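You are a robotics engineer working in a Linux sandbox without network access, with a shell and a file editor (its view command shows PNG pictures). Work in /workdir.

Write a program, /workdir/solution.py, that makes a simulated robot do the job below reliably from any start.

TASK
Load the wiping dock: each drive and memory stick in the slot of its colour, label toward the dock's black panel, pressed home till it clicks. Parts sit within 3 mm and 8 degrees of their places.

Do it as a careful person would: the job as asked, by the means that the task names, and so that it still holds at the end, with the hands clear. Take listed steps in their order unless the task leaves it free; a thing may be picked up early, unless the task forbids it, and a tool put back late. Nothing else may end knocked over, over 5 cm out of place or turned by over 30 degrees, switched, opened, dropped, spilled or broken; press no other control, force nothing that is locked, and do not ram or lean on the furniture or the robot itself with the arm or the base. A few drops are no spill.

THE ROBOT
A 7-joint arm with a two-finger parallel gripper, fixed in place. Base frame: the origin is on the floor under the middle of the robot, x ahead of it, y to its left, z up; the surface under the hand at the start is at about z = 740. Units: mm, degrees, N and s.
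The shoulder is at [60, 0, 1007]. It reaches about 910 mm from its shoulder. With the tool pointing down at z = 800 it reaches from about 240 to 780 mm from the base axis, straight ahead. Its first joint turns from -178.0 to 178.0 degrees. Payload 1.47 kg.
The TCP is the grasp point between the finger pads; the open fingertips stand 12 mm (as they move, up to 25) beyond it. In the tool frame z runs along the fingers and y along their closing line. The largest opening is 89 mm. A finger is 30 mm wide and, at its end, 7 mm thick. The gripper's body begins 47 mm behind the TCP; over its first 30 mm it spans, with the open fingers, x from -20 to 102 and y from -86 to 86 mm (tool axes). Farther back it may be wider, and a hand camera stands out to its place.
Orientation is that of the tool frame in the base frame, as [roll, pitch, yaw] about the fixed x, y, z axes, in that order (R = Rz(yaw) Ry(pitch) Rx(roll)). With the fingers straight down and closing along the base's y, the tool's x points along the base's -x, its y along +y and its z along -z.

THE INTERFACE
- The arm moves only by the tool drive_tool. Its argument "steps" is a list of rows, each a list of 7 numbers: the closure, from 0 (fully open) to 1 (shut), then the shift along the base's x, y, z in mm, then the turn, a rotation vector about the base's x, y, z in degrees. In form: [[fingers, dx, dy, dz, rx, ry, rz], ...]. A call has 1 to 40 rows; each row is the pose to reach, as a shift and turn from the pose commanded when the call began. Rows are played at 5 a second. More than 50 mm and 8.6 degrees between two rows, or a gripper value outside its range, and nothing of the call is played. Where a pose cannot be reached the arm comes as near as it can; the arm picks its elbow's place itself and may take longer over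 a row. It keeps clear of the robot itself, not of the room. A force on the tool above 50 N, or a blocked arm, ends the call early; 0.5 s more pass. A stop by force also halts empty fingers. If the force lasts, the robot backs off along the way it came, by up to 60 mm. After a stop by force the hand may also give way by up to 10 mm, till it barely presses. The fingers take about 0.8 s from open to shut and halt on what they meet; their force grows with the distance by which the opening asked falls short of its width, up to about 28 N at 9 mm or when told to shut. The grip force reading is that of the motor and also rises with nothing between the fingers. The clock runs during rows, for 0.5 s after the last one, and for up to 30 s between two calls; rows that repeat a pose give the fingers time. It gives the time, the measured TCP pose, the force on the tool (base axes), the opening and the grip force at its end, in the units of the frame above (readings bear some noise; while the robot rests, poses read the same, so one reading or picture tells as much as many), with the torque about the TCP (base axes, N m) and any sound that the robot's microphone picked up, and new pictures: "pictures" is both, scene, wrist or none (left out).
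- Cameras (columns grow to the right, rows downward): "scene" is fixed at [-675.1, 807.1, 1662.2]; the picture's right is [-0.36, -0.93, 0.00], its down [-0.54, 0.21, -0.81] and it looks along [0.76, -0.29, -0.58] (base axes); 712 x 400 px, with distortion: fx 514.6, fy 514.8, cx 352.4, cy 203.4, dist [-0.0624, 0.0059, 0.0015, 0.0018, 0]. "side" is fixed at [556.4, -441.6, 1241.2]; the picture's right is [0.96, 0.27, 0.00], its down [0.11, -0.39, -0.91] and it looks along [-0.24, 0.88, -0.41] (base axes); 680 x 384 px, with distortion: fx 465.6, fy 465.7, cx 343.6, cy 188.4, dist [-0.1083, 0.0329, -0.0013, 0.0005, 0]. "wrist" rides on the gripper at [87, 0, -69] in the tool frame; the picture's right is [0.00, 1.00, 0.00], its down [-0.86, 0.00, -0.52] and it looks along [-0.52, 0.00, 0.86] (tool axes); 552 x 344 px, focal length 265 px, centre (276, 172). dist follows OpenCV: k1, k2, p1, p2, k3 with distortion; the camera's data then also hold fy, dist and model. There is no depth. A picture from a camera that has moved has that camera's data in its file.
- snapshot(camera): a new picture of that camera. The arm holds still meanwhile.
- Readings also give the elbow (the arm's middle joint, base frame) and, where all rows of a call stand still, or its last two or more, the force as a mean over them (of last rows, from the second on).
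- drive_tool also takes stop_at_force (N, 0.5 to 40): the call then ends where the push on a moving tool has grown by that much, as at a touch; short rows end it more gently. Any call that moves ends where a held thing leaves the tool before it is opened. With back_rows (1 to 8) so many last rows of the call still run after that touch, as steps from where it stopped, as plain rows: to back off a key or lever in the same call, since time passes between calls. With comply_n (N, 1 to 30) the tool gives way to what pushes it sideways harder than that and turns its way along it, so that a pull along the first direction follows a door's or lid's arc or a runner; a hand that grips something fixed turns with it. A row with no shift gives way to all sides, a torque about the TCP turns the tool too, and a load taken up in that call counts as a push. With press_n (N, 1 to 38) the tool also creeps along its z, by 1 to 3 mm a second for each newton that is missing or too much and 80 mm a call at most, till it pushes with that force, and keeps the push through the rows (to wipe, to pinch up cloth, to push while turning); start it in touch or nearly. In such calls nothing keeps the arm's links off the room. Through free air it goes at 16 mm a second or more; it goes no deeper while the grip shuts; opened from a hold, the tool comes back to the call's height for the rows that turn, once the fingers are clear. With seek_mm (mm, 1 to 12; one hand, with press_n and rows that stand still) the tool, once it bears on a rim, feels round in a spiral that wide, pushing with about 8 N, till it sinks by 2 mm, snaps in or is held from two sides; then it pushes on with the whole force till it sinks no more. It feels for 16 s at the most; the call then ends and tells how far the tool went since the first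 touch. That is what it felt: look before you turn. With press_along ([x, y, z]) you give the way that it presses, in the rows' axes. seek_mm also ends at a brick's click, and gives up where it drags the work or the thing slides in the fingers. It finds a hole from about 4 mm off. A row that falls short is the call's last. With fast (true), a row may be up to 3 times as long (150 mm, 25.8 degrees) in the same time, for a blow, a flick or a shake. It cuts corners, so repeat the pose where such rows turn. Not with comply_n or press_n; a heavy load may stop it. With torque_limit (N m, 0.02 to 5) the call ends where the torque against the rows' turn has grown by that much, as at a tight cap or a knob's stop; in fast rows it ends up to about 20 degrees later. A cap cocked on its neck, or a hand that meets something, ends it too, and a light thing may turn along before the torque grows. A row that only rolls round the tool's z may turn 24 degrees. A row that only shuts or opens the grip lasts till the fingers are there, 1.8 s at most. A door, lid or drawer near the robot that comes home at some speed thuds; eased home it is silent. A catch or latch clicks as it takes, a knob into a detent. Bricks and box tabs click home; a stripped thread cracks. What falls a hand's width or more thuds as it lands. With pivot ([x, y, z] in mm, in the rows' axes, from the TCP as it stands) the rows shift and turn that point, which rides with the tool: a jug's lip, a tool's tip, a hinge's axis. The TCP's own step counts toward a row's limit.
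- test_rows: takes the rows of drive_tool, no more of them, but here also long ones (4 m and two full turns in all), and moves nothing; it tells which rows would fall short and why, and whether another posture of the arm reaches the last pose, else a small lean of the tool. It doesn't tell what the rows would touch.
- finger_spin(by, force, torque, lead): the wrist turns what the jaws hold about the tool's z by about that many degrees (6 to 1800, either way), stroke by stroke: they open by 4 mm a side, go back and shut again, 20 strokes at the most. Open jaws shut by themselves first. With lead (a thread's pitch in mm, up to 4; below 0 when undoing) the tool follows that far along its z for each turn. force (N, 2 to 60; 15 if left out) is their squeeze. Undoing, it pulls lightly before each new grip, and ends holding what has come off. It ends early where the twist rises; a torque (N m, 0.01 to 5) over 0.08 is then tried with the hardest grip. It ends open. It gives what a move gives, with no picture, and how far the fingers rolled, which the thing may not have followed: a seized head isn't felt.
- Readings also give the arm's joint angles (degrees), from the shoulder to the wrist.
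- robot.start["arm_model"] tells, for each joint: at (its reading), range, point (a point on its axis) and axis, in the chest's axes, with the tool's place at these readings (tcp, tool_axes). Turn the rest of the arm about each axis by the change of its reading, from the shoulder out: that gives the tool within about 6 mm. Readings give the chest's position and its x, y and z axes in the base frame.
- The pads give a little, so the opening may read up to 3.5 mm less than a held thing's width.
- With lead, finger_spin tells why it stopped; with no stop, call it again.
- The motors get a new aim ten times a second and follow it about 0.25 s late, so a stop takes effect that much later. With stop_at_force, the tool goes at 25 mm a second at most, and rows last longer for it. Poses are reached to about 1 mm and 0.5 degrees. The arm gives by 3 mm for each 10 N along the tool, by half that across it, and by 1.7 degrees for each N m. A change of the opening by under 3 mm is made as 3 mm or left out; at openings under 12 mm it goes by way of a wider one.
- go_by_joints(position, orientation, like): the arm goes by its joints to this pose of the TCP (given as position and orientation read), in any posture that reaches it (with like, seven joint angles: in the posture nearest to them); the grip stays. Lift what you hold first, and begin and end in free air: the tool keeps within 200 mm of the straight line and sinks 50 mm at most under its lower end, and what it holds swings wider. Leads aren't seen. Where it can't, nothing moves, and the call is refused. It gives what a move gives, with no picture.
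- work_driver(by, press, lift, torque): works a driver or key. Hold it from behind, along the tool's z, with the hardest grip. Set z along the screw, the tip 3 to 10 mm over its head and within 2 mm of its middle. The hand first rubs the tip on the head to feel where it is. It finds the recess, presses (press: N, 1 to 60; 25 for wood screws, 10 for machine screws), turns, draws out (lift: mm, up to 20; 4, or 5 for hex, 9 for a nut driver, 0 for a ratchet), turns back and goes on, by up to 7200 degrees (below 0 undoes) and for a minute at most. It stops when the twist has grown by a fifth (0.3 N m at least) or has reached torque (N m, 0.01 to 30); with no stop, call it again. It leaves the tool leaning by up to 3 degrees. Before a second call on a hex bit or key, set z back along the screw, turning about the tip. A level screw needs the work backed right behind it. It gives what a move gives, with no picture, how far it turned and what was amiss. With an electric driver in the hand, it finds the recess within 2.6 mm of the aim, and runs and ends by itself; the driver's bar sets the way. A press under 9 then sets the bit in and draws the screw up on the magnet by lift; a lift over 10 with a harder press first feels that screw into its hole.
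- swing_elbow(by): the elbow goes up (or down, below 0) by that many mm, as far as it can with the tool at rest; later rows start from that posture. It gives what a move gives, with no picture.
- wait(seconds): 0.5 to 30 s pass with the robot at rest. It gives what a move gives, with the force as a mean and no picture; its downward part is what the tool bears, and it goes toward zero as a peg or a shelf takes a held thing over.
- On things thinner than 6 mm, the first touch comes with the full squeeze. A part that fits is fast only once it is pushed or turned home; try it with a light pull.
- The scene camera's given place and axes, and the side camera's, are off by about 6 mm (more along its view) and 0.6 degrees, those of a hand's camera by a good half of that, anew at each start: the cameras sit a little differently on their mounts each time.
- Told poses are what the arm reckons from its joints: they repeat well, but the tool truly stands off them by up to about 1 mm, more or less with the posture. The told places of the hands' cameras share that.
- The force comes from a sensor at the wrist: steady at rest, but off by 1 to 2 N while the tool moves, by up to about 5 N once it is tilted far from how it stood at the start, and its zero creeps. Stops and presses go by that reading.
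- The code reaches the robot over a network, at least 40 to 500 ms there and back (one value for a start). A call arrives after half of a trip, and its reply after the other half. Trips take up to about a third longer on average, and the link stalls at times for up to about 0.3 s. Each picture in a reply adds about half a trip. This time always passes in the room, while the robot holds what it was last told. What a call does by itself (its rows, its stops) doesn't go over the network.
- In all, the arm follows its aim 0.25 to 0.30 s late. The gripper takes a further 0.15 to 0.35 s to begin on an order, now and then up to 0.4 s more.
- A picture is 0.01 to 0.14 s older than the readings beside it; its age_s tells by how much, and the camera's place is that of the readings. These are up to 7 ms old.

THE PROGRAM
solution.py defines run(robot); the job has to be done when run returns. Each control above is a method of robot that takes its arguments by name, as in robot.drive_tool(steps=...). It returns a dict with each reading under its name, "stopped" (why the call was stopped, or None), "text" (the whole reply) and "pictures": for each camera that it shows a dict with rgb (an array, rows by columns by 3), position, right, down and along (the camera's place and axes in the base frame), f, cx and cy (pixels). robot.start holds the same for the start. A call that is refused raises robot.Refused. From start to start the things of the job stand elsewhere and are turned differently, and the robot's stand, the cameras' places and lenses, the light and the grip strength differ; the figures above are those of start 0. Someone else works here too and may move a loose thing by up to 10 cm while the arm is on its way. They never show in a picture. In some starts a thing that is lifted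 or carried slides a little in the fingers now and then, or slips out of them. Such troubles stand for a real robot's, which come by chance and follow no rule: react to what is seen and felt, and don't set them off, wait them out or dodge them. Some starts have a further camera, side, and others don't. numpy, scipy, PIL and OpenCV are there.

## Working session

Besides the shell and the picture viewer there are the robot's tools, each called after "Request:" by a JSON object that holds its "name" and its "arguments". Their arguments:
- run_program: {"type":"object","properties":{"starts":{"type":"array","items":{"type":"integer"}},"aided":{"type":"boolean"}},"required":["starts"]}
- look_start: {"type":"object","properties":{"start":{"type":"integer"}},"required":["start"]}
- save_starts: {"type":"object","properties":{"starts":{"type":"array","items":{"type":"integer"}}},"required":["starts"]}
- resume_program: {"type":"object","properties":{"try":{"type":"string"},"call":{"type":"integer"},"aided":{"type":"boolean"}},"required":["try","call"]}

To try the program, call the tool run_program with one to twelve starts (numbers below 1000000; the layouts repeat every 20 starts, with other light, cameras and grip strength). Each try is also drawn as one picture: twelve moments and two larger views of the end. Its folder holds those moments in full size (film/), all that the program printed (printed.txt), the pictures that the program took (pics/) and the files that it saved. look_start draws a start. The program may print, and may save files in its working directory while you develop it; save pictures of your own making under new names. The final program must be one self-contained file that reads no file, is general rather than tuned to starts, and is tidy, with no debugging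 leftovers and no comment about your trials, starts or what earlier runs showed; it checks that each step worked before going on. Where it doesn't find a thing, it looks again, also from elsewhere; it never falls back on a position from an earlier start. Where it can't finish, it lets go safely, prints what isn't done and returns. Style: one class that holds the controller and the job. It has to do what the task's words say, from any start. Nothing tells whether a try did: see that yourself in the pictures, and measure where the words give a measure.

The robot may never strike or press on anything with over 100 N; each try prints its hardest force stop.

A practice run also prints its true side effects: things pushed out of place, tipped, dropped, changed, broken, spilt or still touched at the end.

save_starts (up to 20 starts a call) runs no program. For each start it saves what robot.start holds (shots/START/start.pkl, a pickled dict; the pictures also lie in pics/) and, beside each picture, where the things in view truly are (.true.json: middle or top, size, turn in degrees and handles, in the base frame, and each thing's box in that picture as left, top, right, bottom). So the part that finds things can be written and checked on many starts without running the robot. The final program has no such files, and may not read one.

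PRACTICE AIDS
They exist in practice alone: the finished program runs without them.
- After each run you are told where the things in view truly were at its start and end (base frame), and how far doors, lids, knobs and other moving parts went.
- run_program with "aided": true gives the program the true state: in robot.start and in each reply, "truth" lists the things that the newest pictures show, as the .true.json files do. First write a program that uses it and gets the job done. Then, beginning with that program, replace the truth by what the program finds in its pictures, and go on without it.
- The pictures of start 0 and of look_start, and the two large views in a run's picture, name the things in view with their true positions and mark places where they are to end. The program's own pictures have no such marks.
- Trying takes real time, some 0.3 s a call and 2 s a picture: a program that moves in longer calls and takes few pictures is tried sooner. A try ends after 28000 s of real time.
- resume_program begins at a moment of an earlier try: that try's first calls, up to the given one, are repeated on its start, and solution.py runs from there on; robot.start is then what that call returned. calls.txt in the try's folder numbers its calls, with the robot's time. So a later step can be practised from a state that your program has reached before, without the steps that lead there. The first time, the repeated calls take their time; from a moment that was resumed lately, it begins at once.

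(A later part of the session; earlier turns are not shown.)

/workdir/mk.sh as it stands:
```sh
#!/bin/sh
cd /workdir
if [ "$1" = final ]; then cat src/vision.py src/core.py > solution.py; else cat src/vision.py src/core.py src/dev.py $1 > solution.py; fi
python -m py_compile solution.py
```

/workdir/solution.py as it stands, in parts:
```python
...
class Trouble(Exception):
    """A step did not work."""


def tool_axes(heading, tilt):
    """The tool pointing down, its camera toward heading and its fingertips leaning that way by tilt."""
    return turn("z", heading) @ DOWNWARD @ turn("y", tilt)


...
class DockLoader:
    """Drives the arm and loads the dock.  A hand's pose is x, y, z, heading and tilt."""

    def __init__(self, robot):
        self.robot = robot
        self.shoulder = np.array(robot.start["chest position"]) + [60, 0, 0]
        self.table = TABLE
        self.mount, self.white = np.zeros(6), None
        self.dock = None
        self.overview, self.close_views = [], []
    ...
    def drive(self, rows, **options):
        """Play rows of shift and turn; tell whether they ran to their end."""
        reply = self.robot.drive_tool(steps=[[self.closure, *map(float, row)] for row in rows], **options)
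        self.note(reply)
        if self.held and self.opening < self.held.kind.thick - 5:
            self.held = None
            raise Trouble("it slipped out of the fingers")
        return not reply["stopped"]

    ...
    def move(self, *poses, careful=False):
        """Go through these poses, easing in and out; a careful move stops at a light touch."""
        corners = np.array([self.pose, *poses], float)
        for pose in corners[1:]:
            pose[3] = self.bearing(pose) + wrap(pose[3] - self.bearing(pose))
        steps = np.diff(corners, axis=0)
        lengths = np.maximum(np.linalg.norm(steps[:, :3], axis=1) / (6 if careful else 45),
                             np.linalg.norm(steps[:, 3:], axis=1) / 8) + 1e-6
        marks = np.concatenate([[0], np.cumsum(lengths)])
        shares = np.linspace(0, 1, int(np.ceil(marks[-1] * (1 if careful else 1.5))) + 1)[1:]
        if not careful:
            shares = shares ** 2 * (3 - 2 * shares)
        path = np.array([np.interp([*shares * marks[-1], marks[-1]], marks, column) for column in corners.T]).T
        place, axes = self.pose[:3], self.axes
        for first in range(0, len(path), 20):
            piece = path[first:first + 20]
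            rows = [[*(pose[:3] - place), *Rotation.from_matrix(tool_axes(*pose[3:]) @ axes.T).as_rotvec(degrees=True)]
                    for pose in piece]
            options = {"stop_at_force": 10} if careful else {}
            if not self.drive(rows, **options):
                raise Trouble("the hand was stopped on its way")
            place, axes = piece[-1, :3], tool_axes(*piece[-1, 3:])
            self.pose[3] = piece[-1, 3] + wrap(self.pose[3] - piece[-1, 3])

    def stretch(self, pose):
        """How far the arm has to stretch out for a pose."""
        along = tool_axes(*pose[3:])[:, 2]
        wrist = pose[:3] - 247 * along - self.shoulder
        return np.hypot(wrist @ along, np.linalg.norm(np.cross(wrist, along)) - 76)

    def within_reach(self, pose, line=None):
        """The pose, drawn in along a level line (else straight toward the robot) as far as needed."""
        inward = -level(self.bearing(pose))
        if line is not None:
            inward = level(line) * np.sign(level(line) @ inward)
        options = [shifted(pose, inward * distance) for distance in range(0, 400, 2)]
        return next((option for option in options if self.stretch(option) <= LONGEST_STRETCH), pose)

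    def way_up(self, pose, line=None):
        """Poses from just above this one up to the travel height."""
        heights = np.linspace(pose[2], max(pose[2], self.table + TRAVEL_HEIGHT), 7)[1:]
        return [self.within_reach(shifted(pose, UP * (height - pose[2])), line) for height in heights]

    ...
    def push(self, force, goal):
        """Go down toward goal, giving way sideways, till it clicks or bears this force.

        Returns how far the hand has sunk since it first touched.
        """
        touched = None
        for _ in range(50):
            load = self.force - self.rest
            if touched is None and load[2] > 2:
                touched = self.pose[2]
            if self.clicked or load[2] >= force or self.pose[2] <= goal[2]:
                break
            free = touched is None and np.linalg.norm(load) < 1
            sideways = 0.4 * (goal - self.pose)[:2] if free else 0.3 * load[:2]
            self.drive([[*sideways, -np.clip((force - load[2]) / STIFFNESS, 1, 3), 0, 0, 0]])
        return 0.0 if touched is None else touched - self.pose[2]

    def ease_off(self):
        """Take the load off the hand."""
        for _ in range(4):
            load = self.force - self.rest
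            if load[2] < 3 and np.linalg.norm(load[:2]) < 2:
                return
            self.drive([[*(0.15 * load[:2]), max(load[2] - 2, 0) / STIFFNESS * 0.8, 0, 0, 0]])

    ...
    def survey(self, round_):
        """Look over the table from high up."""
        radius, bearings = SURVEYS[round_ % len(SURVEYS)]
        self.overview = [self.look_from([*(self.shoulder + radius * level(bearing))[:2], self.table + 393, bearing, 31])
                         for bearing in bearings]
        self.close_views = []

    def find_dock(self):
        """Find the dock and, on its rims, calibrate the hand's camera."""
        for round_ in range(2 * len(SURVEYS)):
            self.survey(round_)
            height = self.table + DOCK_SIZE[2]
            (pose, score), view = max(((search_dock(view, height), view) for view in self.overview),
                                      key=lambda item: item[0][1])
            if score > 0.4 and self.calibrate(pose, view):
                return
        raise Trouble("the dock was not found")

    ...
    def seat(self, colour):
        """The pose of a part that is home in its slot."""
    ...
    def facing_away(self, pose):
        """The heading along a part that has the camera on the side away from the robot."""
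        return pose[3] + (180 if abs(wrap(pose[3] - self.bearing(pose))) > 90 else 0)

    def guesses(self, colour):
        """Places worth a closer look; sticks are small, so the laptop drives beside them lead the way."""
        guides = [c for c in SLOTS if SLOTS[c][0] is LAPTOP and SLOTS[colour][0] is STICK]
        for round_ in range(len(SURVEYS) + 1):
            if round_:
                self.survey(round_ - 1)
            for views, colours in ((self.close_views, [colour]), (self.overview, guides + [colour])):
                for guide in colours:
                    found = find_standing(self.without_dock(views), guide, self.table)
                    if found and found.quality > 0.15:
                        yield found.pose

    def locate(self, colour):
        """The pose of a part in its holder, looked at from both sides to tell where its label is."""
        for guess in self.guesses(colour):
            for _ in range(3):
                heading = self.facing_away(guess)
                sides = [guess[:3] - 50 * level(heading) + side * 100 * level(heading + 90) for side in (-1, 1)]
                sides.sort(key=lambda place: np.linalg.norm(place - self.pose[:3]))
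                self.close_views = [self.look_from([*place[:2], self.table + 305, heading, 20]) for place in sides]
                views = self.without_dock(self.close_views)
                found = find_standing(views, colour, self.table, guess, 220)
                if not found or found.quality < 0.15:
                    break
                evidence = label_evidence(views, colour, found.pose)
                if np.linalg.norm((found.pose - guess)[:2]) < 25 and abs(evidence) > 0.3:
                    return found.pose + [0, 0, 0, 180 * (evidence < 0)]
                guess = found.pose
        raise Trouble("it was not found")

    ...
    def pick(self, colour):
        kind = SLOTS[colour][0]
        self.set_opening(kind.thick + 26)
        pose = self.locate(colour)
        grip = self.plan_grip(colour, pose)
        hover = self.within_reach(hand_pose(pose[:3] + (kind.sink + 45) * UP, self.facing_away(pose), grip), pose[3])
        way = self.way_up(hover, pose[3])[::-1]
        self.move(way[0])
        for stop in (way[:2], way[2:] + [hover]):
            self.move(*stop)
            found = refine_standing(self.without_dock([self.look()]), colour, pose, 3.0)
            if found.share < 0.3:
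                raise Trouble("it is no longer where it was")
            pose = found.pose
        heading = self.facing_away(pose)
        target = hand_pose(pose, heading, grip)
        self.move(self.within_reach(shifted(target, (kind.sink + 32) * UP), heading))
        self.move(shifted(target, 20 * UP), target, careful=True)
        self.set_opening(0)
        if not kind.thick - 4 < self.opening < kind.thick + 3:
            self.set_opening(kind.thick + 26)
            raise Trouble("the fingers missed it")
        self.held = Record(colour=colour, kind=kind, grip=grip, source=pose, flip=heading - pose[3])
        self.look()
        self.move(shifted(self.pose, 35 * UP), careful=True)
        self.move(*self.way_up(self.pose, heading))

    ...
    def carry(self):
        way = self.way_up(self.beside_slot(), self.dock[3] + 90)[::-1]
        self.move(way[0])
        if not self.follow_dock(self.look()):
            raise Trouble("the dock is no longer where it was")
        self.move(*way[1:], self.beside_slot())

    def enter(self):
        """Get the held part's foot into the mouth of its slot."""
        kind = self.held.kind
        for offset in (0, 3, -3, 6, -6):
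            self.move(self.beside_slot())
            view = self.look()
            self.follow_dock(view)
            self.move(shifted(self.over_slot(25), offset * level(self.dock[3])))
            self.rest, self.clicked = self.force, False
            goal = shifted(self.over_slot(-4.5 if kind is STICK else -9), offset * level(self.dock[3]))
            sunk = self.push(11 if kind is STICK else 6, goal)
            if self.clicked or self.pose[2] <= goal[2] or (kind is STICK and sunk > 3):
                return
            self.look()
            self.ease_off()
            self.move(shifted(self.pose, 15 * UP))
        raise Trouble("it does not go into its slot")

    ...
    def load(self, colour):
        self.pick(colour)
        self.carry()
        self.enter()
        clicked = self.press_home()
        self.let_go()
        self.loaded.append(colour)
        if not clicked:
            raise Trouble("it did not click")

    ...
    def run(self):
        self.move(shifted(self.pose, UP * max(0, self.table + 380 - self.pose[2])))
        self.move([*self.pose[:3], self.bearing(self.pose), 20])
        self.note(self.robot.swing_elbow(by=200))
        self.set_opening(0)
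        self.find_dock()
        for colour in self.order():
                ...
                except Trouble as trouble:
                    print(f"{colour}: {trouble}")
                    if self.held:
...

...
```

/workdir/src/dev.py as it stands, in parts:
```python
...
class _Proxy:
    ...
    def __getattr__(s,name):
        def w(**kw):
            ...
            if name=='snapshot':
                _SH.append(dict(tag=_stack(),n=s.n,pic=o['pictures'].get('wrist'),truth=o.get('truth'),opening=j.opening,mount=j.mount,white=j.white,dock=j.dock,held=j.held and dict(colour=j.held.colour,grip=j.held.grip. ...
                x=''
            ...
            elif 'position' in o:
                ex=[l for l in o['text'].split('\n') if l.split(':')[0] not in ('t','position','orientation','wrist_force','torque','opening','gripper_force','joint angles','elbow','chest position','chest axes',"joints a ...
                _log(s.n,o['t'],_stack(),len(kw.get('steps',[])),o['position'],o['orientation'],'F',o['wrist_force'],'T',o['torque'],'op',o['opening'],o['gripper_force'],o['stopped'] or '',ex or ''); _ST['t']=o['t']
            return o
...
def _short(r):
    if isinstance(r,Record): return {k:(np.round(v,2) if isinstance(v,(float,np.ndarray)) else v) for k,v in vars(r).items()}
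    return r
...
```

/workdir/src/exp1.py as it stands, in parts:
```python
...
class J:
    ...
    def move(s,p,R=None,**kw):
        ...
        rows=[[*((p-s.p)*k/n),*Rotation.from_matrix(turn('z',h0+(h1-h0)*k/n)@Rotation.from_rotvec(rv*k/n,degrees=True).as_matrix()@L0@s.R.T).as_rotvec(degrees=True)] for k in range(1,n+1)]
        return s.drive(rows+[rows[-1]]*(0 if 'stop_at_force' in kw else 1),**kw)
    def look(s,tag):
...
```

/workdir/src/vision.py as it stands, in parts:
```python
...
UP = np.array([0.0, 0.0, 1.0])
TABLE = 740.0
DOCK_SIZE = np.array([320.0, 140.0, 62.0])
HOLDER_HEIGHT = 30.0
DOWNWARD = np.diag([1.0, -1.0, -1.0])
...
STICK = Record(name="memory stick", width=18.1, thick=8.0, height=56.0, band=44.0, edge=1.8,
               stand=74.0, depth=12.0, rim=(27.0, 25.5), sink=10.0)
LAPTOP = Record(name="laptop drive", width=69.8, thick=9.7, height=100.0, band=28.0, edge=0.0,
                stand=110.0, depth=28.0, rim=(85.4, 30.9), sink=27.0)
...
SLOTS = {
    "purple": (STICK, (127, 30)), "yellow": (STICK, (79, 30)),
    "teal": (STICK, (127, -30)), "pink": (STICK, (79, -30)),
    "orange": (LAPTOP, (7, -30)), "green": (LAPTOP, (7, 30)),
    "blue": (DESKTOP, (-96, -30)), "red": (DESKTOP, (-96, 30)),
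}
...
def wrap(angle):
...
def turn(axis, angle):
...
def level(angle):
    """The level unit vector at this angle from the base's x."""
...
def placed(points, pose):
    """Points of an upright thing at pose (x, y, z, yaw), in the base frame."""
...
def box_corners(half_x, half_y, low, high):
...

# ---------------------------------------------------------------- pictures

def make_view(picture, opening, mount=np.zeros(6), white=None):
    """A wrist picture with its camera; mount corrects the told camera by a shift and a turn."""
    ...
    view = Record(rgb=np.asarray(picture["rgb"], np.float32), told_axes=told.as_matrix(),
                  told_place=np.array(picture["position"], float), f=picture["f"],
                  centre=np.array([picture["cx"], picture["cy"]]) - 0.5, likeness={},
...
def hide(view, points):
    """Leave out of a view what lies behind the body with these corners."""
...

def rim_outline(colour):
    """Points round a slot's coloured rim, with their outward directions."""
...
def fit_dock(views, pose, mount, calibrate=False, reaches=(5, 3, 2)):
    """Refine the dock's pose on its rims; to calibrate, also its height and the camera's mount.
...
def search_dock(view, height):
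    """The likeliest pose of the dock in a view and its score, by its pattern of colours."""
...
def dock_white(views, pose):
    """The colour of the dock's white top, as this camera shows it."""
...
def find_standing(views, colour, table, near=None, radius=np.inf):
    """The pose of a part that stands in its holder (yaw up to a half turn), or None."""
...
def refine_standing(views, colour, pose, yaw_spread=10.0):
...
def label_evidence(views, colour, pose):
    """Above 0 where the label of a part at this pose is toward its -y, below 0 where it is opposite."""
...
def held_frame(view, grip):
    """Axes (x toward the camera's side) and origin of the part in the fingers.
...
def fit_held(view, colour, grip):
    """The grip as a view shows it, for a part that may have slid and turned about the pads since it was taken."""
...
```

View /workdir/pics/a.png

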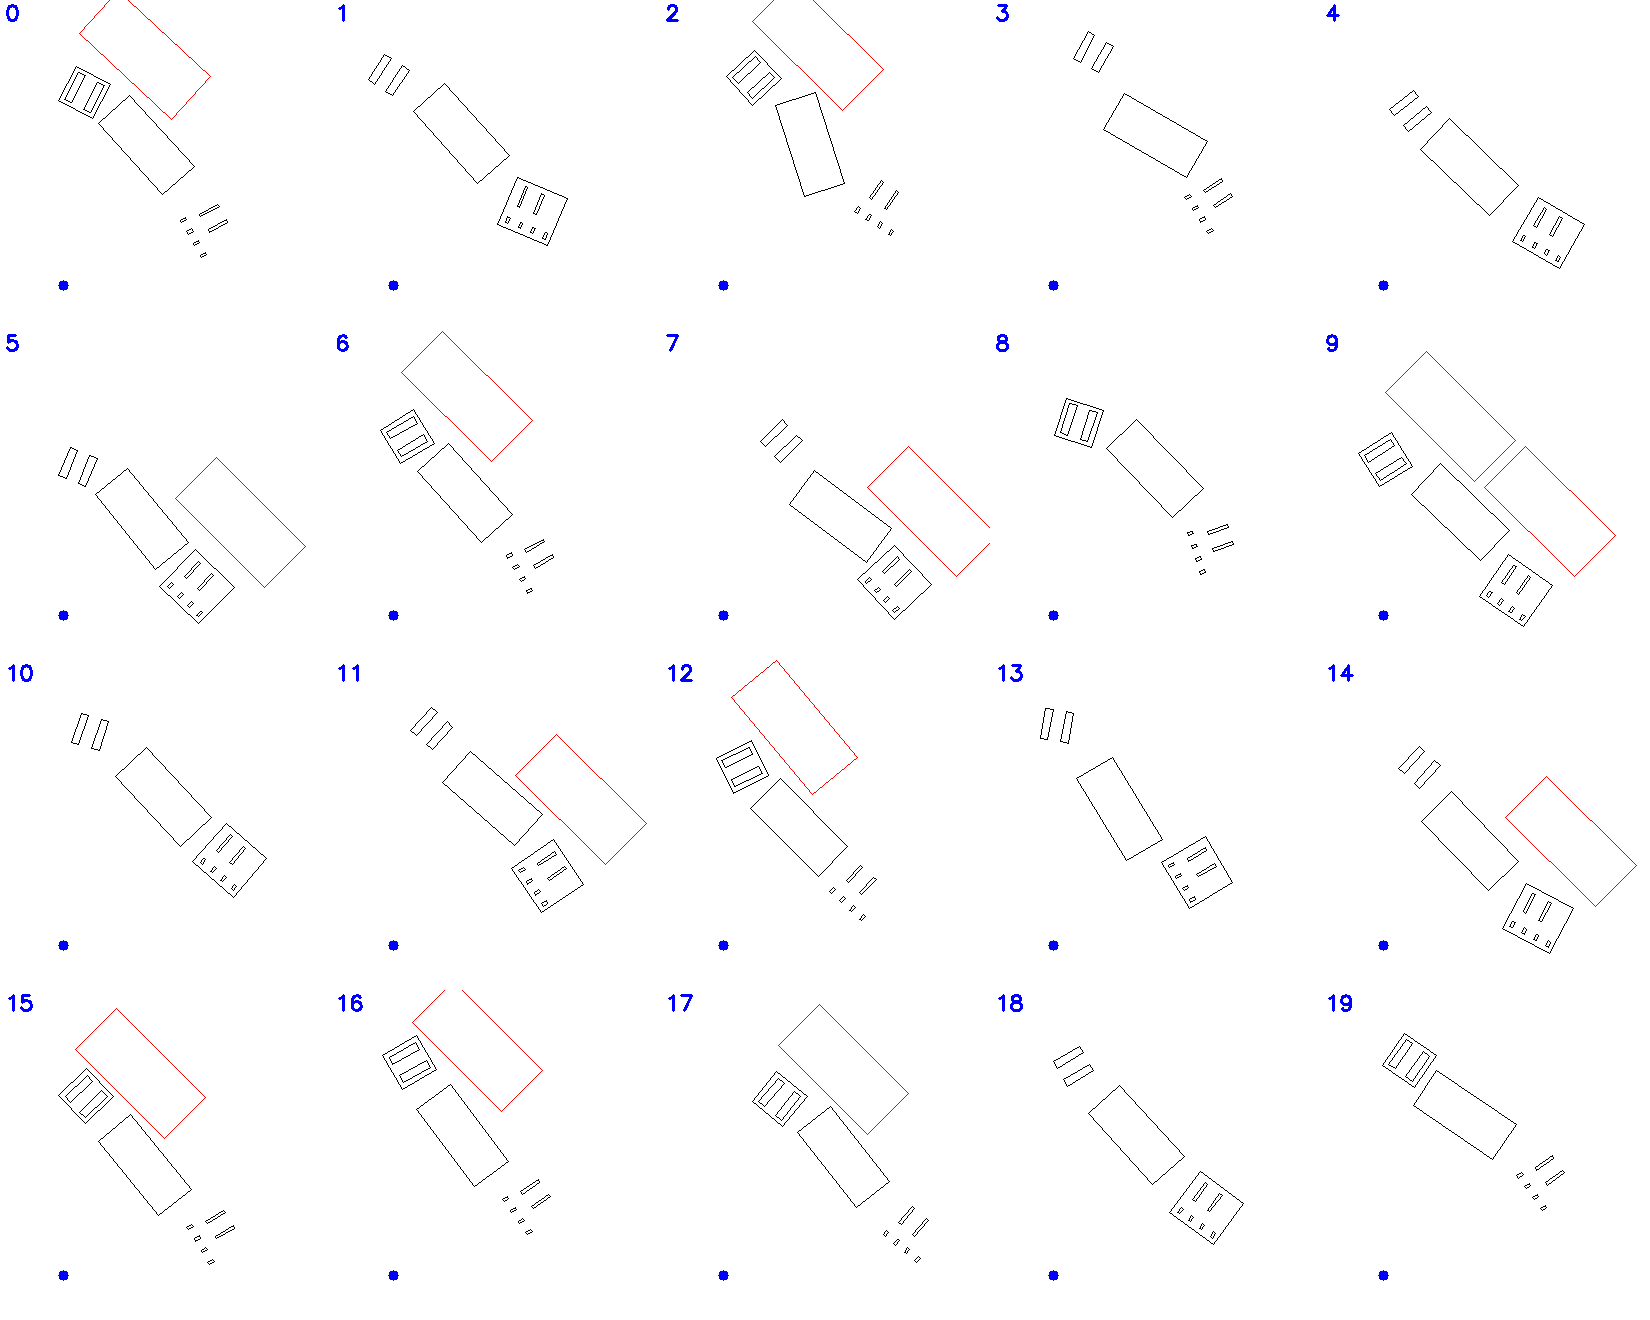

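View /workdir/shots/2/pics/000_scene.png

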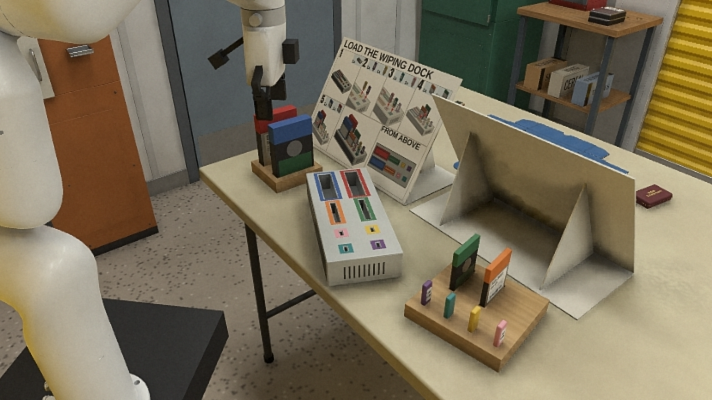

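```bash
cd /workdir && cat > src/core.py <<'E'


# ---------------------------------------------------------------- the arm

LONGEST_STRETCH = 634.0
STIFFNESS = 1.6
TRAVEL_HEIGHT = 345.0
SURVEYS = ((520, (90, 50, 10)), (570, (-10, 30, 70, 110)), (380, (130, 90, 50, 10, -30)))
# Shifts along and across a slot that are tried in turn till a part's foot goes in.
FEELING = ((0, 0), (0, 0), (2.5, 0), (-2.5, 0), (0, 2), (0, -2), (5, 0), (-5, 0))


class Trouble(Exception):
    """A step did not work."""


def tool_axes(heading, tilt):
    """The tool pointing down, its camera toward heading and its fingertips leaning that way by tilt."""
    return turn("z", heading) @ DOWNWARD @ turn("y", tilt)


def rotation_between(start, end):
    return Rotation.from_matrix(end @ start.T).as_rotvec(degrees=True)


def shifted(pose, shift):
    return pose + [*shift, 0, 0]


def hand_pose(top, heading, grip):
    """The hand's pose that has a part upright, with its top there, in this grip."""
    return np.array([*(top[:3] + turn("z", heading) @ grip[:3]), heading, grip[3]])


class DockLoader:
    """Drives the arm and loads the dock.  A hand's pose is x, y, z, heading and tilt."""

    def __init__(self, robot):
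        self.robot = robot
        self.shoulder = np.array(robot.start["chest position"]) + [60, 0, 0]
        self.table = TABLE
        self.mount, self.white = np.zeros(6), None
        self.dock, self.dock_moved = None, False
        self.overview, self.close_views = [], []
        self.held = None
        self.inserted, self.clicked = [], []
        self.closure = 0.0
        self.rest, self.heard_click = np.zeros(3), False
        self.pose = np.array([0, 0, 0, self.bearing(robot.start["position"]) - robot.start["joint angles"][6], 0])
        self.note(robot.start)

    # ------------------------------------------------------------ controller

    def note(self, reply):
        self.axes = Rotation.from_euler("xyz", reply["orientation"], degrees=True).as_matrix()
        heading = np.degrees(np.arctan2(self.axes[0, 1], -self.axes[1, 1]))
        tilt = np.degrees(np.arctan2(self.axes[2, 0], -self.axes[2, 2]))
        self.pose = np.array([*reply["position"], self.pose[3] + wrap(heading - self.pose[3]), tilt])
        self.force, self.joints, self.opening = np.array(reply["wrist_force"]), reply["joint angles"], reply["opening"]
        self.heard_click |= any(line.startswith("heard") and ("snap" in line or "click" in line)
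                                for line in reply["text"].splitlines())

    def drive(self, rows, **options):
        """Play rows of shift and turn; tell whether they ran to their end."""
        try:
            reply = self.robot.drive_tool(steps=[[self.closure, *map(float, row)] for row in rows], **options)
        except self.robot.Refused as refusal:
            raise Trouble(f"a move was refused: {refusal}") from None
        self.note(reply)
        if self.held and self.opening < self.held.kind.thick - 5:
            self.held = None
            raise Trouble("it slipped out of the fingers")
        return not reply["stopped"]

    def bearing(self, place):
        return np.degrees(np.arctan2(place[1] - self.shoulder[1], place[0] - self.shoulder[0]))

    def move(self, *poses, careful=False):
        """Go through these poses, easing in and out; a careful move stops at a light touch."""
        roll = rotation_between(self.axes, tool_axes(*self.pose[3:]))
        if np.linalg.norm(roll) > 1.5:
            self.drive(np.linspace(np.zeros(6), [0, 0, 0, *roll], int(np.linalg.norm(roll) / 3) + 2))
        corners = np.array([self.pose, *poses], float)
        for pose in corners[1:]:
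            pose[3] = self.bearing(pose) + wrap(pose[3] - self.bearing(pose))
        steps = np.diff(corners, axis=0)
        lengths = np.maximum(np.linalg.norm(steps[:, :3], axis=1) / (6 if careful else 45),
                             np.linalg.norm(steps[:, 3:], axis=1) / (3 if careful else 7)) + 1e-6
        marks = np.concatenate([[0], np.cumsum(lengths)])
        shares = np.linspace(0, 1, int(np.ceil(marks[-1] * (1 if careful else 1.5))) + 1)[1:]
        if not careful:
            shares = shares ** 2 * (3 - 2 * shares)
        path = np.array([np.interp([*shares * marks[-1], marks[-1]], marks, column) for column in corners.T]).T
        place, axes = self.pose[:3], self.axes
        for first in range(0, len(path), 20):
            piece = path[first:first + 20]
            rows = [[*(pose[:3] - place), *rotation_between(axes, tool_axes(*pose[3:]))] for pose in piece]
            if not self.drive(rows, **({"stop_at_force": 10} if careful else {})):
                raise Trouble("the hand was stopped on its way")
            place, axes = piece[-1, :3], tool_axes(*piece[-1, 3:])
            self.pose[3] = piece[-1, 3] + wrap(self.pose[3] - piece[-1, 3])
        if np.linalg.norm(self.pose[:3] - place) > 12 or np.linalg.norm(rotation_between(self.axes, axes)) > 5:
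            raise Trouble("the arm fell short of a pose")

    def raise_elbow(self):
        """Undo any sideways drift of the elbow, so that the joints keep their room."""
        if abs(self.joints[2]) > 8:
            self.note(self.robot.swing_elbow(by=300))

    def stretch(self, pose):
        """How far the arm has to stretch out for a pose."""
        along = tool_axes(*pose[3:])[:, 2]
        wrist = pose[:3] - 247 * along - self.shoulder
        return np.hypot(wrist @ along, np.linalg.norm(np.cross(wrist, along)) - 76)

    def inward(self, pose, line):
        """The way along a level line that leads from a pose toward the robot."""
        return -level(line) * np.sign(level(line) @ level(self.bearing(pose)))

    def within_reach(self, pose, line=None):
        """The pose, drawn in along a level line (else straight toward the robot) as far as needed."""
        inward = self.inward(pose, self.bearing(pose) if line is None else line)
        options = [shifted(pose, inward * distance) for distance in range(0, 400, 2)]
        return next((option for option in options if self.stretch(option) <= LONGEST_STRETCH), pose)

    def way_up(self, pose, line=None):
        """Poses from just above this one up to the travel height."""
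        heights = np.linspace(pose[2], max(pose[2], self.table + TRAVEL_HEIGHT), 7)[1:]
        return [self.within_reach(shifted(pose, UP * (height - pose[2])), line) for height in heights]

    def set_opening(self, opening):
        self.closure = float(np.clip(1 - opening / 89, 0, 1))
        self.drive([[0] * 6] * 3)

    def look(self):
        picture = self.robot.snapshot(camera="wrist")["pictures"]["wrist"]
        return make_view(picture, self.opening, self.mount, self.white)

    def look_from(self, pose):
        self.move(self.within_reach(np.array(pose, float)))
        return self.look()

    def push(self, force, goal, till_click=True):
        """Go down toward goal, giving way sideways, till it clicks or bears this force.

        Returns how far the hand has sunk since it first touched.
        """
        touched = None
        for _ in range(60):
            load = self.force - self.rest
            if touched is None and load[2] > 2:
                touched = self.pose[2]
            if (till_click and self.heard_click) or load[2] >= force or self.pose[2] <= goal[2]:
                break
            if np.linalg.norm((goal - self.pose)[:2]) > 6:
                break
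            free = touched is None and np.linalg.norm(load) < 1
            sideways = 0.4 * (goal - self.pose)[:2] if free else np.clip(0.25 * load[:2], -1.5, 1.5)
            self.drive([[*sideways, -np.clip((force - load[2]) / STIFFNESS, 1, 3), 0, 0, 0]])
        return 0.0 if touched is None else touched - self.pose[2]

    def ease_off(self):
        """Take the load off the hand."""
        for _ in range(4):
            load = self.force - self.rest
            if load[2] < 3 and np.linalg.norm(load[:2]) < 3.5:
                return
            self.drive([[*(0.15 * load[:2]), max(load[2] - 2, 0) / STIFFNESS * 0.8, 0, 0, 0]])

    def listen(self):
        """In free air: take the force's zero, and forget earlier clicks."""
        self.rest, self.heard_click = self.force, False

    # ------------------------------------------------------------ finding things

    def survey(self, round_):
        """Look over the table from high up."""
        radius, bearings = SURVEYS[round_ % len(SURVEYS)]
        self.overview = [self.look_from([*(self.shoulder + radius * level(bearing))[:2], self.table + 393, bearing, 31])
                         for bearing in bearings]
        self.close_views = []

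    def find_dock(self):
        """Find the dock; the first time, also calibrate the hand's camera on its rims."""
        self.set_opening(0)
        for round_ in range(2 * len(SURVEYS)):
            self.survey(round_)
            height = self.table + DOCK_SIZE[2]
            (pose, score), view = max(((search_dock(view, height), view) for view in self.overview),
                                      key=lambda item: item[0][1])
            if score < 0.4:
                continue
            if self.dock is None:
                self.white = dock_white([view], pose)
            bearing = self.bearing(pose)
            near = pose[:3] - 30 * level(bearing)
            views = [self.look_from([*(near + 150 * side * level(bearing + 90) + 265 * UP), bearing, 25])
                     for side in (-1, 1)]
            for view in views:
                self.hide_inserted(view, pose)
            fit = fit_dock(views, pose, self.mount, reaches=(12, 8, 5, 3))
            if fit.support > max(40, 0.4 * fit.in_view) and (self.dock is not None or self.calibrate(fit.pose, views)):
                self.dock, self.dock_moved = fit.pose if self.dock_moved else self.dock, False
                return
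        raise Trouble("the dock was not found")

    def calibrate(self, pose, views):
        bearing = self.bearing(pose)
        above = pose[:3] - 30 * level(bearing) + 190 * UP
        views = views + [self.look_from([*above, bearing + swing, 0]) for swing in (110, 35, -35, -110)]
        self.move(*self.way_up(self.pose))
        fit = fit_dock(views, pose, self.mount, calibrate=True, reaches=(8, 5, 3, 2))
        if fit.support < 700:
            return False
        self.dock, self.mount, self.white = fit.pose, fit.mount, dock_white(views, fit.pose)
        self.table = self.dock[2] - DOCK_SIZE[2]
        return True

    def hide_inserted(self, view, dock):
        for colour in self.inserted:
            kind = SLOTS[colour][0]
            corners = box_corners(kind.width / 2 + 1, kind.thick / 2 + 1, kind.depth - kind.height, 1)
            hide(view, placed(corners, seat(colour, dock)))

    def without_dock(self, views):
        views = [make_view(*view.source, self.mount, self.white) for view in views]
        for view in views:
            hide(view, placed(box_corners(*DOCK_SIZE[:2] / 2, -1, 0), self.dock))
            self.hide_inserted(view, self.dock)
        return views

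    def follow_dock(self, view):
        """Bring the dock's pose up to date from a view, and check that it has not been moved."""
        self.hide_inserted(view, self.dock)
        fit = fit_dock([view], self.dock, self.mount)
        if fit.in_view >= 30 and fit.support >= 0.6 * fit.in_view:
            self.dock = fit.pose
        elif fit.in_view >= 60:
            self.dock_moved = True
            raise Trouble("the dock is no longer where it was")

    def facing_away(self, pose):
        """The heading along a part that has the camera on the side away from the robot."""
        return pose[3] + (180 if abs(wrap(pose[3] - self.bearing(pose))) > 90 else 0)

    def guesses(self, colour):
        """Places worth a closer look; sticks are small, so the laptop drives beside them lead the way."""
        guides = [c for c in SLOTS if SLOTS[c][0] is LAPTOP and SLOTS[colour][0] is STICK]
        for round_ in range(len(SURVEYS) + 1):
            if round_:
                self.survey(round_ - 1)
            for views, colours in ((self.close_views, [colour]), (self.overview, guides + [colour])):
                for guide in colours:
                    found = find_standing(self.without_dock(views), guide, self.table)
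                    if found and found.quality > 0.15:
                        yield found.pose

    def locate(self, colour):
        """The pose of a part in its holder, looked at from both sides to tell where its label is."""
        for guess in self.guesses(colour):
            for _ in range(3):
                heading = self.facing_away(guess)
                sides = [guess[:3] - 50 * level(heading) + side * 100 * level(heading + 90) for side in (-1, 1)]
                sides.sort(key=lambda place: np.linalg.norm(place - self.pose[:3]))
                self.close_views = [self.look_from([*place[:2], self.table + 305, heading, 20]) for place in sides]
                views = self.without_dock(self.close_views)
                found = find_standing(views, colour, self.table, guess, 220)
                if not found or found.quality < 0.15:
                    break
                evidence = label_evidence(views, colour, found.pose)
                if np.linalg.norm((found.pose - guess)[:2]) < 25 and abs(evidence) > 0.3:
                    return found.pose + [0, 0, 0, 180 * (evidence < 0)]
                guess = found.pose
        raise Trouble("it was not found")

    def measure_grip(self):
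        """See how the held part lies in the fingers by now; return the view, with the part left out."""
        view, held = self.look(), self.held
        fit = fit_held(view, held.colour, held.taken)
        if fit.score > 0.55:
            held.grip = fit.grip
        axes, origin = held_frame(view, held.grip)
        hide(view, box_corners(held.kind.width / 2 + 2, held.kind.thick / 2 + 1, -held.kind.height - 2, 0) @ axes.T + origin)
        return view

    # ------------------------------------------------------------ the job

    def plan_grip(self, colour, pose):
        """A deep grip, tilted so that the arm reaches both the part and its slot."""
        kind = SLOTS[colour][0]
        heading = self.facing_away(pose)

        def grip_at(tilt):
            room_under_palm = 32 * np.cos(np.radians(tilt)) - 20 * np.sin(np.radians(tilt))
            return np.array([0, 0, -min(kind.sink, room_under_palm), tilt])

        def cost(grip):
            pick = hand_pose(pose[:3] + 35 * UP, heading, grip)
            place = hand_pose(seat(colour, self.dock)[:3] + (kind.depth + 20) * UP, self.dock[3] + heading - pose[3], grip)
            return max(self.stretch(pick), self.stretch(place), LONGEST_STRETCH - 12) + 0.1 * abs(grip[3] - 14)

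        return min(map(grip_at, range(10 if kind is STICK else 0, 37, 2)), key=cost)

    def foot_height(self):
        return self.pose[2] - self.held.grip[2] - self.held.kind.height

    def holding(self, mouth, height):
        """The hand's pose that has the held part upright, with its foot this high over a slot's mouth."""
        return hand_pose(mouth[:3] + (height + self.held.kind.height) * UP, mouth[3] + self.held.flip, self.held.grip)

    def dock_mouth(self):
        return np.array([*placed([*SLOTS[self.held.colour][1], 0], self.dock), self.dock[3]])

    def beside_slot(self, distance=30):
        """A pose on the robot's side of the slot, where the camera sees both the slot and the held part."""
        return shifted(self.holding(self.dock_mouth(), 25), distance * self.inward(self.dock, self.dock[3] + 90))

    def pick(self, colour):
        kind = SLOTS[colour][0]
        self.set_opening(kind.thick + 20)
        pose = self.locate(colour)
        grip = self.plan_grip(colour, pose)
        hover = self.within_reach(hand_pose(pose[:3] + (45 - grip[2]) * UP, self.facing_away(pose), grip), pose[3])
        way = self.way_up(hover, pose[3])[::-1]
        self.move(way[0])
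        for stop in (way[:2], way[2:] + [hover]):
            self.move(*stop)
            found = refine_standing(self.without_dock([self.look()]), colour, pose, 3.0)
            if found.share < 0.3:
                raise Trouble("it is no longer where it was")
            pose = found.pose
        heading = self.facing_away(pose)
        target = hand_pose(pose, heading, grip)
        self.move(self.within_reach(shifted(target, (35 - grip[2]) * UP), heading))
        self.listen()
        self.move(shifted(target, (25 - grip[2]) * UP), target, careful=True)
        self.set_opening(0)
        if not kind.thick - 4 < self.opening < kind.thick + 3:
            self.set_opening(kind.thick + 20)
            raise Trouble("the fingers missed it")
        self.held = Record(colour=colour, kind=kind, grip=grip, taken=grip, flip=heading - pose[3],
                           holder=np.array([*pose[:2], self.table + HOLDER_HEIGHT, pose[3]]))

    def lift(self):
        """Draw the held part out of its holder."""
        holder = self.held.holder
        self.move(self.holding(holder, 15), careful=True)
        self.measure_grip()
        if self.foot_height() < holder[2] - 3:
            self.set_down()
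            raise Trouble("it did not come out of its holder")
        self.move(*self.way_up(shifted(self.pose, max(0, holder[2] + 12 - self.foot_height()) * UP), holder[3]))

    def carry(self):
        """Bring the held part down beside its slot."""
        across = self.dock[3] + 90
        self.move(self.way_up(self.beside_slot(70), across)[-1])
        self.follow_dock(self.measure_grip())
        way = self.way_up(self.beside_slot(), across)[::-1]
        self.move(way[0])
        self.move(*way[1:], self.beside_slot(), careful=True)

    def enter(self, mouth, shift):
        """Lower the held part's foot lightly into a slot; tell whether it went in, else lift it again."""
        small = self.held.kind is STICK
        mouth = np.array([*placed([*shift, 0], mouth), mouth[3]])
        self.move(self.holding(mouth, 20), careful=True)
        self.listen()
        goal = self.holding(mouth, -5 if small else -10)
        sunk = self.push(11 if small else 6, goal)
        if self.heard_click or self.pose[2] <= goal[2] or (small and sunk > 3 and self.foot_height() < mouth[2] - 2):
            return True
        self.ease_off()
        self.move(shifted(self.pose, 20 * UP))
        return False

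    def insert(self):
        """Put the held part into its slot and press it home."""
        colour, kind = self.held.colour, self.held.kind
        for shift in FEELING:
            self.move(self.beside_slot(), careful=True)
            self.follow_dock(self.measure_grip())
            if not self.enter(self.dock_mouth(), shift):
                continue
            self.press_home(shifted(self.pose, -(kind.depth + 3) * UP))
            if not self.heard_click:
                self.measure_grip()
            if self.heard_click or self.foot_height() < self.dock[2] - kind.depth / 2:
                self.inserted.append(colour)
                self.clicked += [colour] * self.heard_click
                self.let_go()
                return
            self.move(shifted(self.pose, 30 * UP))
        raise Trouble("it does not go into its slot")

    def press_home(self, goal):
        self.push(34, goal)
        if self.heard_click:
            self.push(14, shifted(self.pose, -3 * UP), till_click=False)
        self.ease_off()

    def press_from_above(self, colour):
        """Press a part that stands in its slot with the shut fingertips."""
        top = seat(colour, self.dock)
        heading = self.facing_away(top)
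        touch = min((np.array([*(top[:3] - 24 * tool_axes(heading, tilt)[:, 2]), heading, tilt]) for tilt in range(0, 21, 2)),
                    key=lambda pose: max(self.stretch(shifted(pose, 30 * UP)), LONGEST_STRETCH))
        self.set_opening(0)
        way = self.way_up(shifted(touch, 30 * UP), top[3] + 90)[::-1]
        self.move(way[0])
        self.follow_dock(self.look())
        self.move(*way[1:], shifted(touch, 30 * UP), careful=True)
        self.listen()
        self.press_home(shifted(touch, -8 * UP))
        self.clicked += [colour] * self.heard_click
        self.move(*self.way_up(shifted(self.pose, 20 * UP), top[3] + 90))
        if not self.heard_click:
            raise Trouble("it did not click")

    def let_go(self):
        held, self.held = self.held, None
        self.set_opening(held.kind.thick + 10)
        self.move(shifted(self.pose, (35 - held.grip[2]) * UP), careful=True)
        self.move(*self.way_up(self.pose))

    def set_down(self):
        """Lower the held part, whose foot is in its holder, till it stands there, and let go."""
        kind = self.held.kind
        standing = self.table + kind.stand - kind.height
        self.push(8, shifted(self.pose, (standing - 3 - self.foot_height()) * UP), till_click=False)
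        self.ease_off()
        self.let_go()

    def put_back(self):
        """Stand the held part in its holder again."""
        holder = self.held.holder
        self.move(*self.way_up(self.pose, self.dock[3] + 90))
        self.raise_elbow()
        self.move(self.way_up(self.holding(holder, 25), holder[3])[-1])
        self.measure_grip()
        self.move(*self.way_up(self.holding(holder, 25), holder[3])[::-1], self.holding(holder, 25), careful=True)
        for shift in FEELING:
            self.measure_grip()
            if self.enter(holder, shift):
                self.set_down()
                return
        raise Trouble("it does not go back into its holder")

    def load(self, colour):
        self.raise_elbow()
        if self.dock_moved:
            self.find_dock()
        if colour not in self.inserted:
            self.pick(colour)
            self.lift()
            self.carry()
            self.insert()
        if colour not in self.clicked:
            self.press_from_above(colour)

    def recover(self):
        """After a step that did not work: get the hand empty and up."""
        self.move(shifted(self.pose, 15 * UP))
        if self.held:
            self.put_back()
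        self.move(*self.way_up(self.pose))

    def order(self):
        """Small parts first; of each kind, those whose slots are farther from the robot."""
        inward = self.inward(self.dock, self.dock[3] + 90)
        return sorted(SLOTS, key=lambda colour: (SLOTS[colour][0].height, round(seat(colour, self.dock)[:3] @ inward)))

    def work(self):
        self.move(shifted(self.pose, UP * max(0, self.table + 380 - self.pose[2])))
        self.move([*self.pose[:3], self.bearing(self.pose), 20])
        self.raise_elbow()
        self.find_dock()
        for colour in self.order():
            for _ in range(4):
                try:
                    self.load(colour)
                    break
                except Trouble as trouble:
                    print(f"{colour}: {trouble}")
                    self.recover()

    def run(self):
        try:
            self.work()
        except Trouble as trouble:
            print(f"Stopping: {trouble}")
        missing = [f"{colour} {SLOTS[colour][0].name}" for colour in SLOTS if colour not in self.clicked]
        print("Not done: " + ", ".join(missing) if missing else "All eight parts clicked home.")


def run(robot):
    DockLoader(robot).run()
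E
python - <<'E'
s=open('/workdir/src/vision.py').read()
s=s.replace('''def rim_outline(colour):''','''def seat(colour, dock):
    """The pose of a part that is home in its slot."""
    kind, slot = SLOTS[colour]
    return np.array([*placed([*slot, kind.height - kind.depth], dock), dock[3]])


def rim_outline(colour):''')
open('/workdir/src/vision.py','w').write(s)
s=open('/workdir/src/dev.py').read()
s=s.replace("grip=j.held.grip.copy(),","grip=j.held.grip.copy(),taken=j.held.taken.copy(),").replace("loaded=list(j.loaded)","loaded=list(j.inserted)")
s=s.replace("'op',o['opening'],o['gripper_force'],o['stopped'] or '',ex or '')","'op',o['opening'],o['gripper_force'],'J',[round(a) for a in o['joint angles'][::2]],o['stopped'] or '',[e[:90] for e in ex] or '')")
s=s.replace("for k,v in vars(r).items()}","for k,v in vars(r).items() if k not in('pixels','misses')}")
open('/workdir/src/dev.py','w').write(s)
E
./mk.sh && echo ok
```

```text
ok
```

Request:
{"name": "run_program", "arguments": {"starts": [2,7,3,4,8,10], "aided": true}}

```text
start 2: the program ran to its end; ended at 1007 s after 594 calls; force stops 0; side effects: none; picture: runs/008_start2/film.png
truly, at the start (base frame, mm): wiping dock middle [348.0, 471.0, 771.0], turned -72.0 degrees; desktop drive middle [137.0, 718.0, 823.0], turned 43.0 degrees; desktop drive middle [185.0, 667.0, 823.0], turned -137.0 degrees; laptop drive middle [570.0, 318.0, 800.0], turned -124.0 degrees; laptop drive middle [620.0, 284.0, 800.0], turned 56.0 degrees; memory stick middle [582.0, 202.0, 786.0], turned -124.0 degrees; memory stick middle [507.0, 252.0, 786.0], turned 56.0 degrees; memory stick middle [619.0, 176.0, 786.0], turned 56.0 degrees; memory stick middle [544.0, 227.0, 786.0], turned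 -124.0 degrees; drive holder middle [161.0, 693.0, 755.0], turned -47.0 degrees; dock leaflet middle [375.0, 800.0, 873.0], turned -45.0 degrees
truly, at the end (base frame, mm): wiping dock middle [348.0, 471.0, 771.0], turned -72.0 degrees; desktop drive middle [137.0, 718.0, 823.0], turned 43.0 degrees; desktop drive middle [185.0, 667.0, 823.0], turned -137.0 degrees; laptop drive middle [379.0, 473.0, 824.0], turned -72.0 degrees; laptop drive middle [620.0, 284.0, 800.0], turned 56.0 degrees; memory stick middle [402.0, 404.0, 818.0], turned -72.0 degrees; memory stick middle [417.0, 359.0, 818.0], turned -72.0 degrees; memory stick middle [345.0, 384.0, 818.0], turned -72.0 degrees; memory stick middle [360.0, 340.0, 818.0], turned -71.0 degrees; dock leaflet middle [375.0, 800.0, 873.0], turned -45.0 degrees
truly, parts that move: mailer tuck flap turns from 90 (shut) to 0 (open) degrees: -0 at the start, -0 to -0 on the way, -0 at the end
yellow: it did not come out of its holder
orange: the arm fell short of a pose
orange: the arm fell short of a pose
orange: the arm fell short of a pose
orange: the arm fell short of a pose
red: the arm fell short of a pose
red: the arm fell short of a pose
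red: the arm fell short of a pose
red: the arm fell short of a pose
blue: the arm fell short of a pose
blue: the arm fell short of a pose
blue: the arm fell short of a pose
blue: the arm fell short of a pose
Not done: orange laptop drive, blue desktop drive, red desktop drive
t 1006.5 calls 594

start 7: the program ran to its end; ended at 796 s after 501 calls; force stops 0; side effects: none; picture: runs/008_start7/film.png
truly, at the start (base frame, mm): wiping dock middle [450.0, 330.0, 771.0], turned -37.0 degrees; desktop drive middle [229.0, 607.0, 823.0], turned 44.0 degrees; desktop drive middle [277.0, 556.0, 823.0], turned -136.0 degrees; laptop drive middle [618.0, 168.0, 800.0], turned -137.0 degrees; laptop drive middle [659.0, 125.0, 800.0], turned 43.0 degrees; memory stick middle [604.0, 52.0, 786.0], turned -137.0 degrees; memory stick middle [542.0, 117.0, 786.0], turned 43.0 degrees; memory stick middle [635.0, 19.0, 786.0], turned 43.0 degrees; memory stick middle [573.0, 85.0, 786.0], turned -137.0 degrees; stick holder middle [630.0, 111.0, 755.0], turned -47.0 degrees; mailer leaflet middle [756.0, 346.0, 873.0], turned 135.0 degrees
truly, at the end (base frame, mm): wiping dock middle [450.0, 330.0, 771.0], turned -37.0 degrees; desktop drive middle [391.0, 411.0, 836.0], turned -37.0 degrees; desktop drive middle [356.0, 363.0, 836.0], turned -37.0 degrees; laptop drive middle [474.0, 350.0, 824.0], turned -37.0 degrees; laptop drive middle [438.0, 301.0, 824.0], turned -37.0 degrees; memory stick middle [532.0, 307.0, 818.0], turned -37.0 degrees; memory stick middle [570.0, 279.0, 818.0], turned -37.0 degrees; memory stick middle [496.0, 258.0, 818.0], turned -36.0 degrees; memory stick middle [535.0, 230.0, 818.0], turned -37.0 degrees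; dock leaflet middle [439.0, 657.0, 873.0], turned -45.0 degrees; drive holder middle [253.0, 581.0, 755.0], turned -46.0 degrees
truly, parts that move: mailer left lid wing turns from 90 (shut) to 0 (open) degrees: 0 at the start, 0 to 0 on the way, 0 at the end; mailer lid turns from 90 (shut) to 0 (open) degrees: -0 at the start, -0 to -0 on the way, -0 at the end; mailer tuck flap turns from 90 (shut) to 0 (open) degrees: -0 at the start, -0 to -0 on the way, -0 at the end
All eight parts clicked home.
t 795.5 calls 501

start 3: the program ran to its end; ended at 294 s after 167 calls; force stops 0; side effects: none; picture: runs/008_start3/film.png
truly, at the start (base frame, mm): wiping dock middle [401.0, 500.0, 771.0], turned -30.0 degrees; desktop drive middle [162.0, 795.0, 823.0], turned 61.0 degrees; desktop drive middle [223.0, 760.0, 823.0], turned -119.0 degrees; laptop drive middle [592.0, 332.0, 800.0], turned -147.0 degrees; laptop drive middle [625.0, 282.0, 800.0], turned 33.0 degrees; memory stick middle [557.0, 220.0, 786.0], turned -147.0 degrees; memory stick middle [508.0, 295.0, 786.0], turned 33.0 degrees; memory stick middle [582.0, 182.0, 786.0], turned 33.0 degrees; memory stick middle [533.0, 258.0, 786.0], turned -147.0 degrees
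truly, at the end (base frame, mm): wiping dock middle [401.0, 500.0, 771.0], turned -30.0 degrees; desktop drive middle [162.0, 795.0, 823.0], turned 61.0 degrees; desktop drive middle [223.0, 760.0, 823.0], turned -119.0 degrees; laptop drive middle [592.0, 332.0, 800.0], turned -147.0 degrees; laptop drive middle [624.0, 282.0, 800.0], turned 33.0 degrees; memory stick middle [463.0, 453.0, 830.0], turned -31.0 degrees; memory stick middle [526.0, 462.0, 818.0], turned -31.0 degrees; memory stick middle [582.0, 182.0, 786.0], turned 33.0 degrees; memory stick middle [533.0, 258.0, 786.0], turned -147.0 degrees
truly, parts that move: mailer tuck flap turns from 90 (shut) to 0 (open) degrees: -0 at the start, -0 to -0 on the way, -0 at the end; mailer left lid wing turns from 90 (shut) to 0 (open) degrees: 0 at the start, 0 to 0 on the way, 0 at the end; mailer lid turns from 90 (shut) to 0 (open) degrees: -0 at the start, -0 to -0 on the way, -0 at the end
yellow: it slipped out of the fingers
yellow: the arm fell short of a pose
yellow: the arm fell short of a pose
yellow: the arm fell short of a pose
Stopping: the arm fell short of a pose
Not done: yellow memory stick, teal memory stick, pink memory stick, orange laptop drive, green laptop drive, blue desktop drive, red desktop drive
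t 294.0 calls 167

start 4: the program ran to its end; ended at 662 s after 448 calls; force stops 0; side effects: none; picture: runs/008_start4/film.png
truly, at the start (base frame, mm): wiping dock middle [347.0, 394.0, 771.0], turned 136.0 degrees; desktop drive middle [129.0, 608.0, 823.0], turned 40.0 degrees; desktop drive middle [174.0, 555.0, 823.0], turned -140.0 degrees; laptop drive middle [583.0, 227.0, 800.0], turned -120.0 degrees; laptop drive middle [635.0, 197.0, 800.0], turned 60.0 degrees; memory stick middle [604.0, 111.0, 786.0], turned -120.0 degrees; memory stick middle [525.0, 156.0, 786.0], turned 60.0 degrees; memory stick middle [643.0, 89.0, 786.0], turned 60.0 degrees; memory stick middle [564.0, 134.0, 786.0], turned -120.0 degrees; stick holder middle [611.0, 176.0, 755.0], turned -30.0 degrees
truly, at the end (base frame, mm): wiping dock middle [347.0, 393.0, 771.0], turned 136.0 degrees; desktop drive middle [394.0, 305.0, 836.0], turned 136.0 degrees; desktop drive middle [436.0, 348.0, 836.0], turned 136.0 degrees; laptop drive middle [320.0, 377.0, 824.0], turned 136.0 degrees; laptop drive middle [362.0, 420.0, 824.0], turned 136.0 degrees; memory stick middle [268.0, 428.0, 818.0], turned 136.0 degrees; memory stick middle [235.0, 461.0, 818.0], turned 135.0 degrees; memory stick middle [311.0, 470.0, 818.0], turned 135.0 degrees; memory stick middle [276.0, 504.0, 818.0], turned 136.0 degrees; mailer leaflet middle [685.0, 417.0, 873.0], turned 135.0 degrees; stick holder middle [611.0, 176.0, 755.0], turned -30.0 degrees
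truly, parts that move: mailer tuck flap turns from 90 (shut) to 0 (open) degrees: -0 at the start, -0 to -0 on the way, -0 at the end
All eight parts clicked home.
t 662.5 calls 448

start 8: the program ran to its end; ended at 644 s after 450 calls; force stops 0; side effects: none; picture: runs/008_start8/film.png
truly, at the start (base frame, mm): wiping dock middle [397.0, 489.0, 771.0], turned -46.0 degrees; desktop drive middle [111.0, 654.0, 823.0], turned 72.0 degrees; desktop drive middle [177.0, 631.0, 823.0], turned -108.0 degrees; laptop drive middle [607.0, 287.0, 800.0], turned -162.0 degrees; laptop drive middle [625.0, 230.0, 800.0], turned 18.0 degrees; memory stick middle [544.0, 188.0, 786.0], turned -162.0 degrees; memory stick middle [516.0, 274.0, 786.0], turned 18.0 degrees; memory stick middle [557.0, 145.0, 786.0], turned 18.0 degrees; memory stick middle [530.0, 231.0, 786.0], turned -162.0 degrees; drive holder middle [144.0, 642.0, 755.0], turned -18.0 degrees
truly, at the end (base frame, mm): wiping dock middle [397.0, 489.0, 771.0], turned -46.0 degrees; desktop drive middle [354.0, 578.0, 836.0], turned -46.0 degrees; desktop drive middle [310.0, 537.0, 836.0], turned -46.0 degrees; laptop drive middle [425.0, 504.0, 824.0], turned -46.0 degrees; laptop drive middle [381.0, 462.0, 824.0], turned -46.0 degrees; memory stick middle [474.0, 452.0, 818.0], turned -47.0 degrees; memory stick middle [507.0, 417.0, 818.0], turned -46.0 degrees; memory stick middle [431.0, 411.0, 818.0], turned -47.0 degrees; memory stick middle [464.0, 376.0, 818.0], turned -46.0 degrees; dock leaflet middle [414.0, 768.0, 873.0], turned -47.0 degrees; drive holder middle [143.0, 642.0, 755.0], turned -19.0 degrees
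truly, parts that move: mailer tuck flap turns from 90 (shut) to 0 (open) degrees: -0 at the start, -0 to -0 on the way, -0 at the end; mailer right lid wing turns from 90 (shut) to 0 (open) degrees: 0 at the start, 0 to 0 on the way, 0 at the end
All eight parts clicked home.
t 643.6 calls 450

start 10: the program ran to its end; ended at 78 s after 31 calls; force stops 0; side effects: none; picture: runs/008_start10/film.png
truly, at the start (base frame, mm): wiping dock middle [393.0, 495.0, 771.0], turned -47.0 degrees; desktop drive middle [115.0, 722.0, 823.0], turned 72.0 degrees; desktop drive middle [182.0, 701.0, 823.0], turned -108.0 degrees; laptop drive middle [596.0, 340.0, 800.0], turned -131.0 degrees; laptop drive middle [641.0, 300.0, 800.0], turned 49.0 degrees; memory stick middle [594.0, 222.0, 786.0], turned -131.0 degrees; memory stick middle [525.0, 281.0, 786.0], turned 49.0 degrees; memory stick middle [628.0, 193.0, 786.0], turned 49.0 degrees; memory stick middle [560.0, 252.0, 786.0], turned -131.0 degrees; stick holder middle [614.0, 284.0, 755.0], turned -41.0 degrees
truly, at the end (base frame, mm): wiping dock middle [393.0, 495.0, 771.0], turned -47.0 degrees; desktop drive middle [115.0, 722.0, 823.0], turned 72.0 degrees; desktop drive middle [182.0, 701.0, 823.0], turned -108.0 degrees; laptop drive middle [596.0, 340.0, 800.0], turned -131.0 degrees; laptop drive middle [641.0, 300.0, 800.0], turned 49.0 degrees; memory stick middle [594.0, 222.0, 786.0], turned -131.0 degrees; memory stick middle [525.0, 281.0, 786.0], turned 49.0 degrees; memory stick middle [628.0, 193.0, 786.0], turned 49.0 degrees; memory stick middle [560.0, 252.0, 786.0], turned -131.0 degrees
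Stopping: the arm fell short of a pose
Not done: purple memory stick, yellow memory stick, teal memory stick, pink memory stick, orange laptop drive, green laptop drive, blue desktop drive, red desktop drive
t 77.5 calls 31
```

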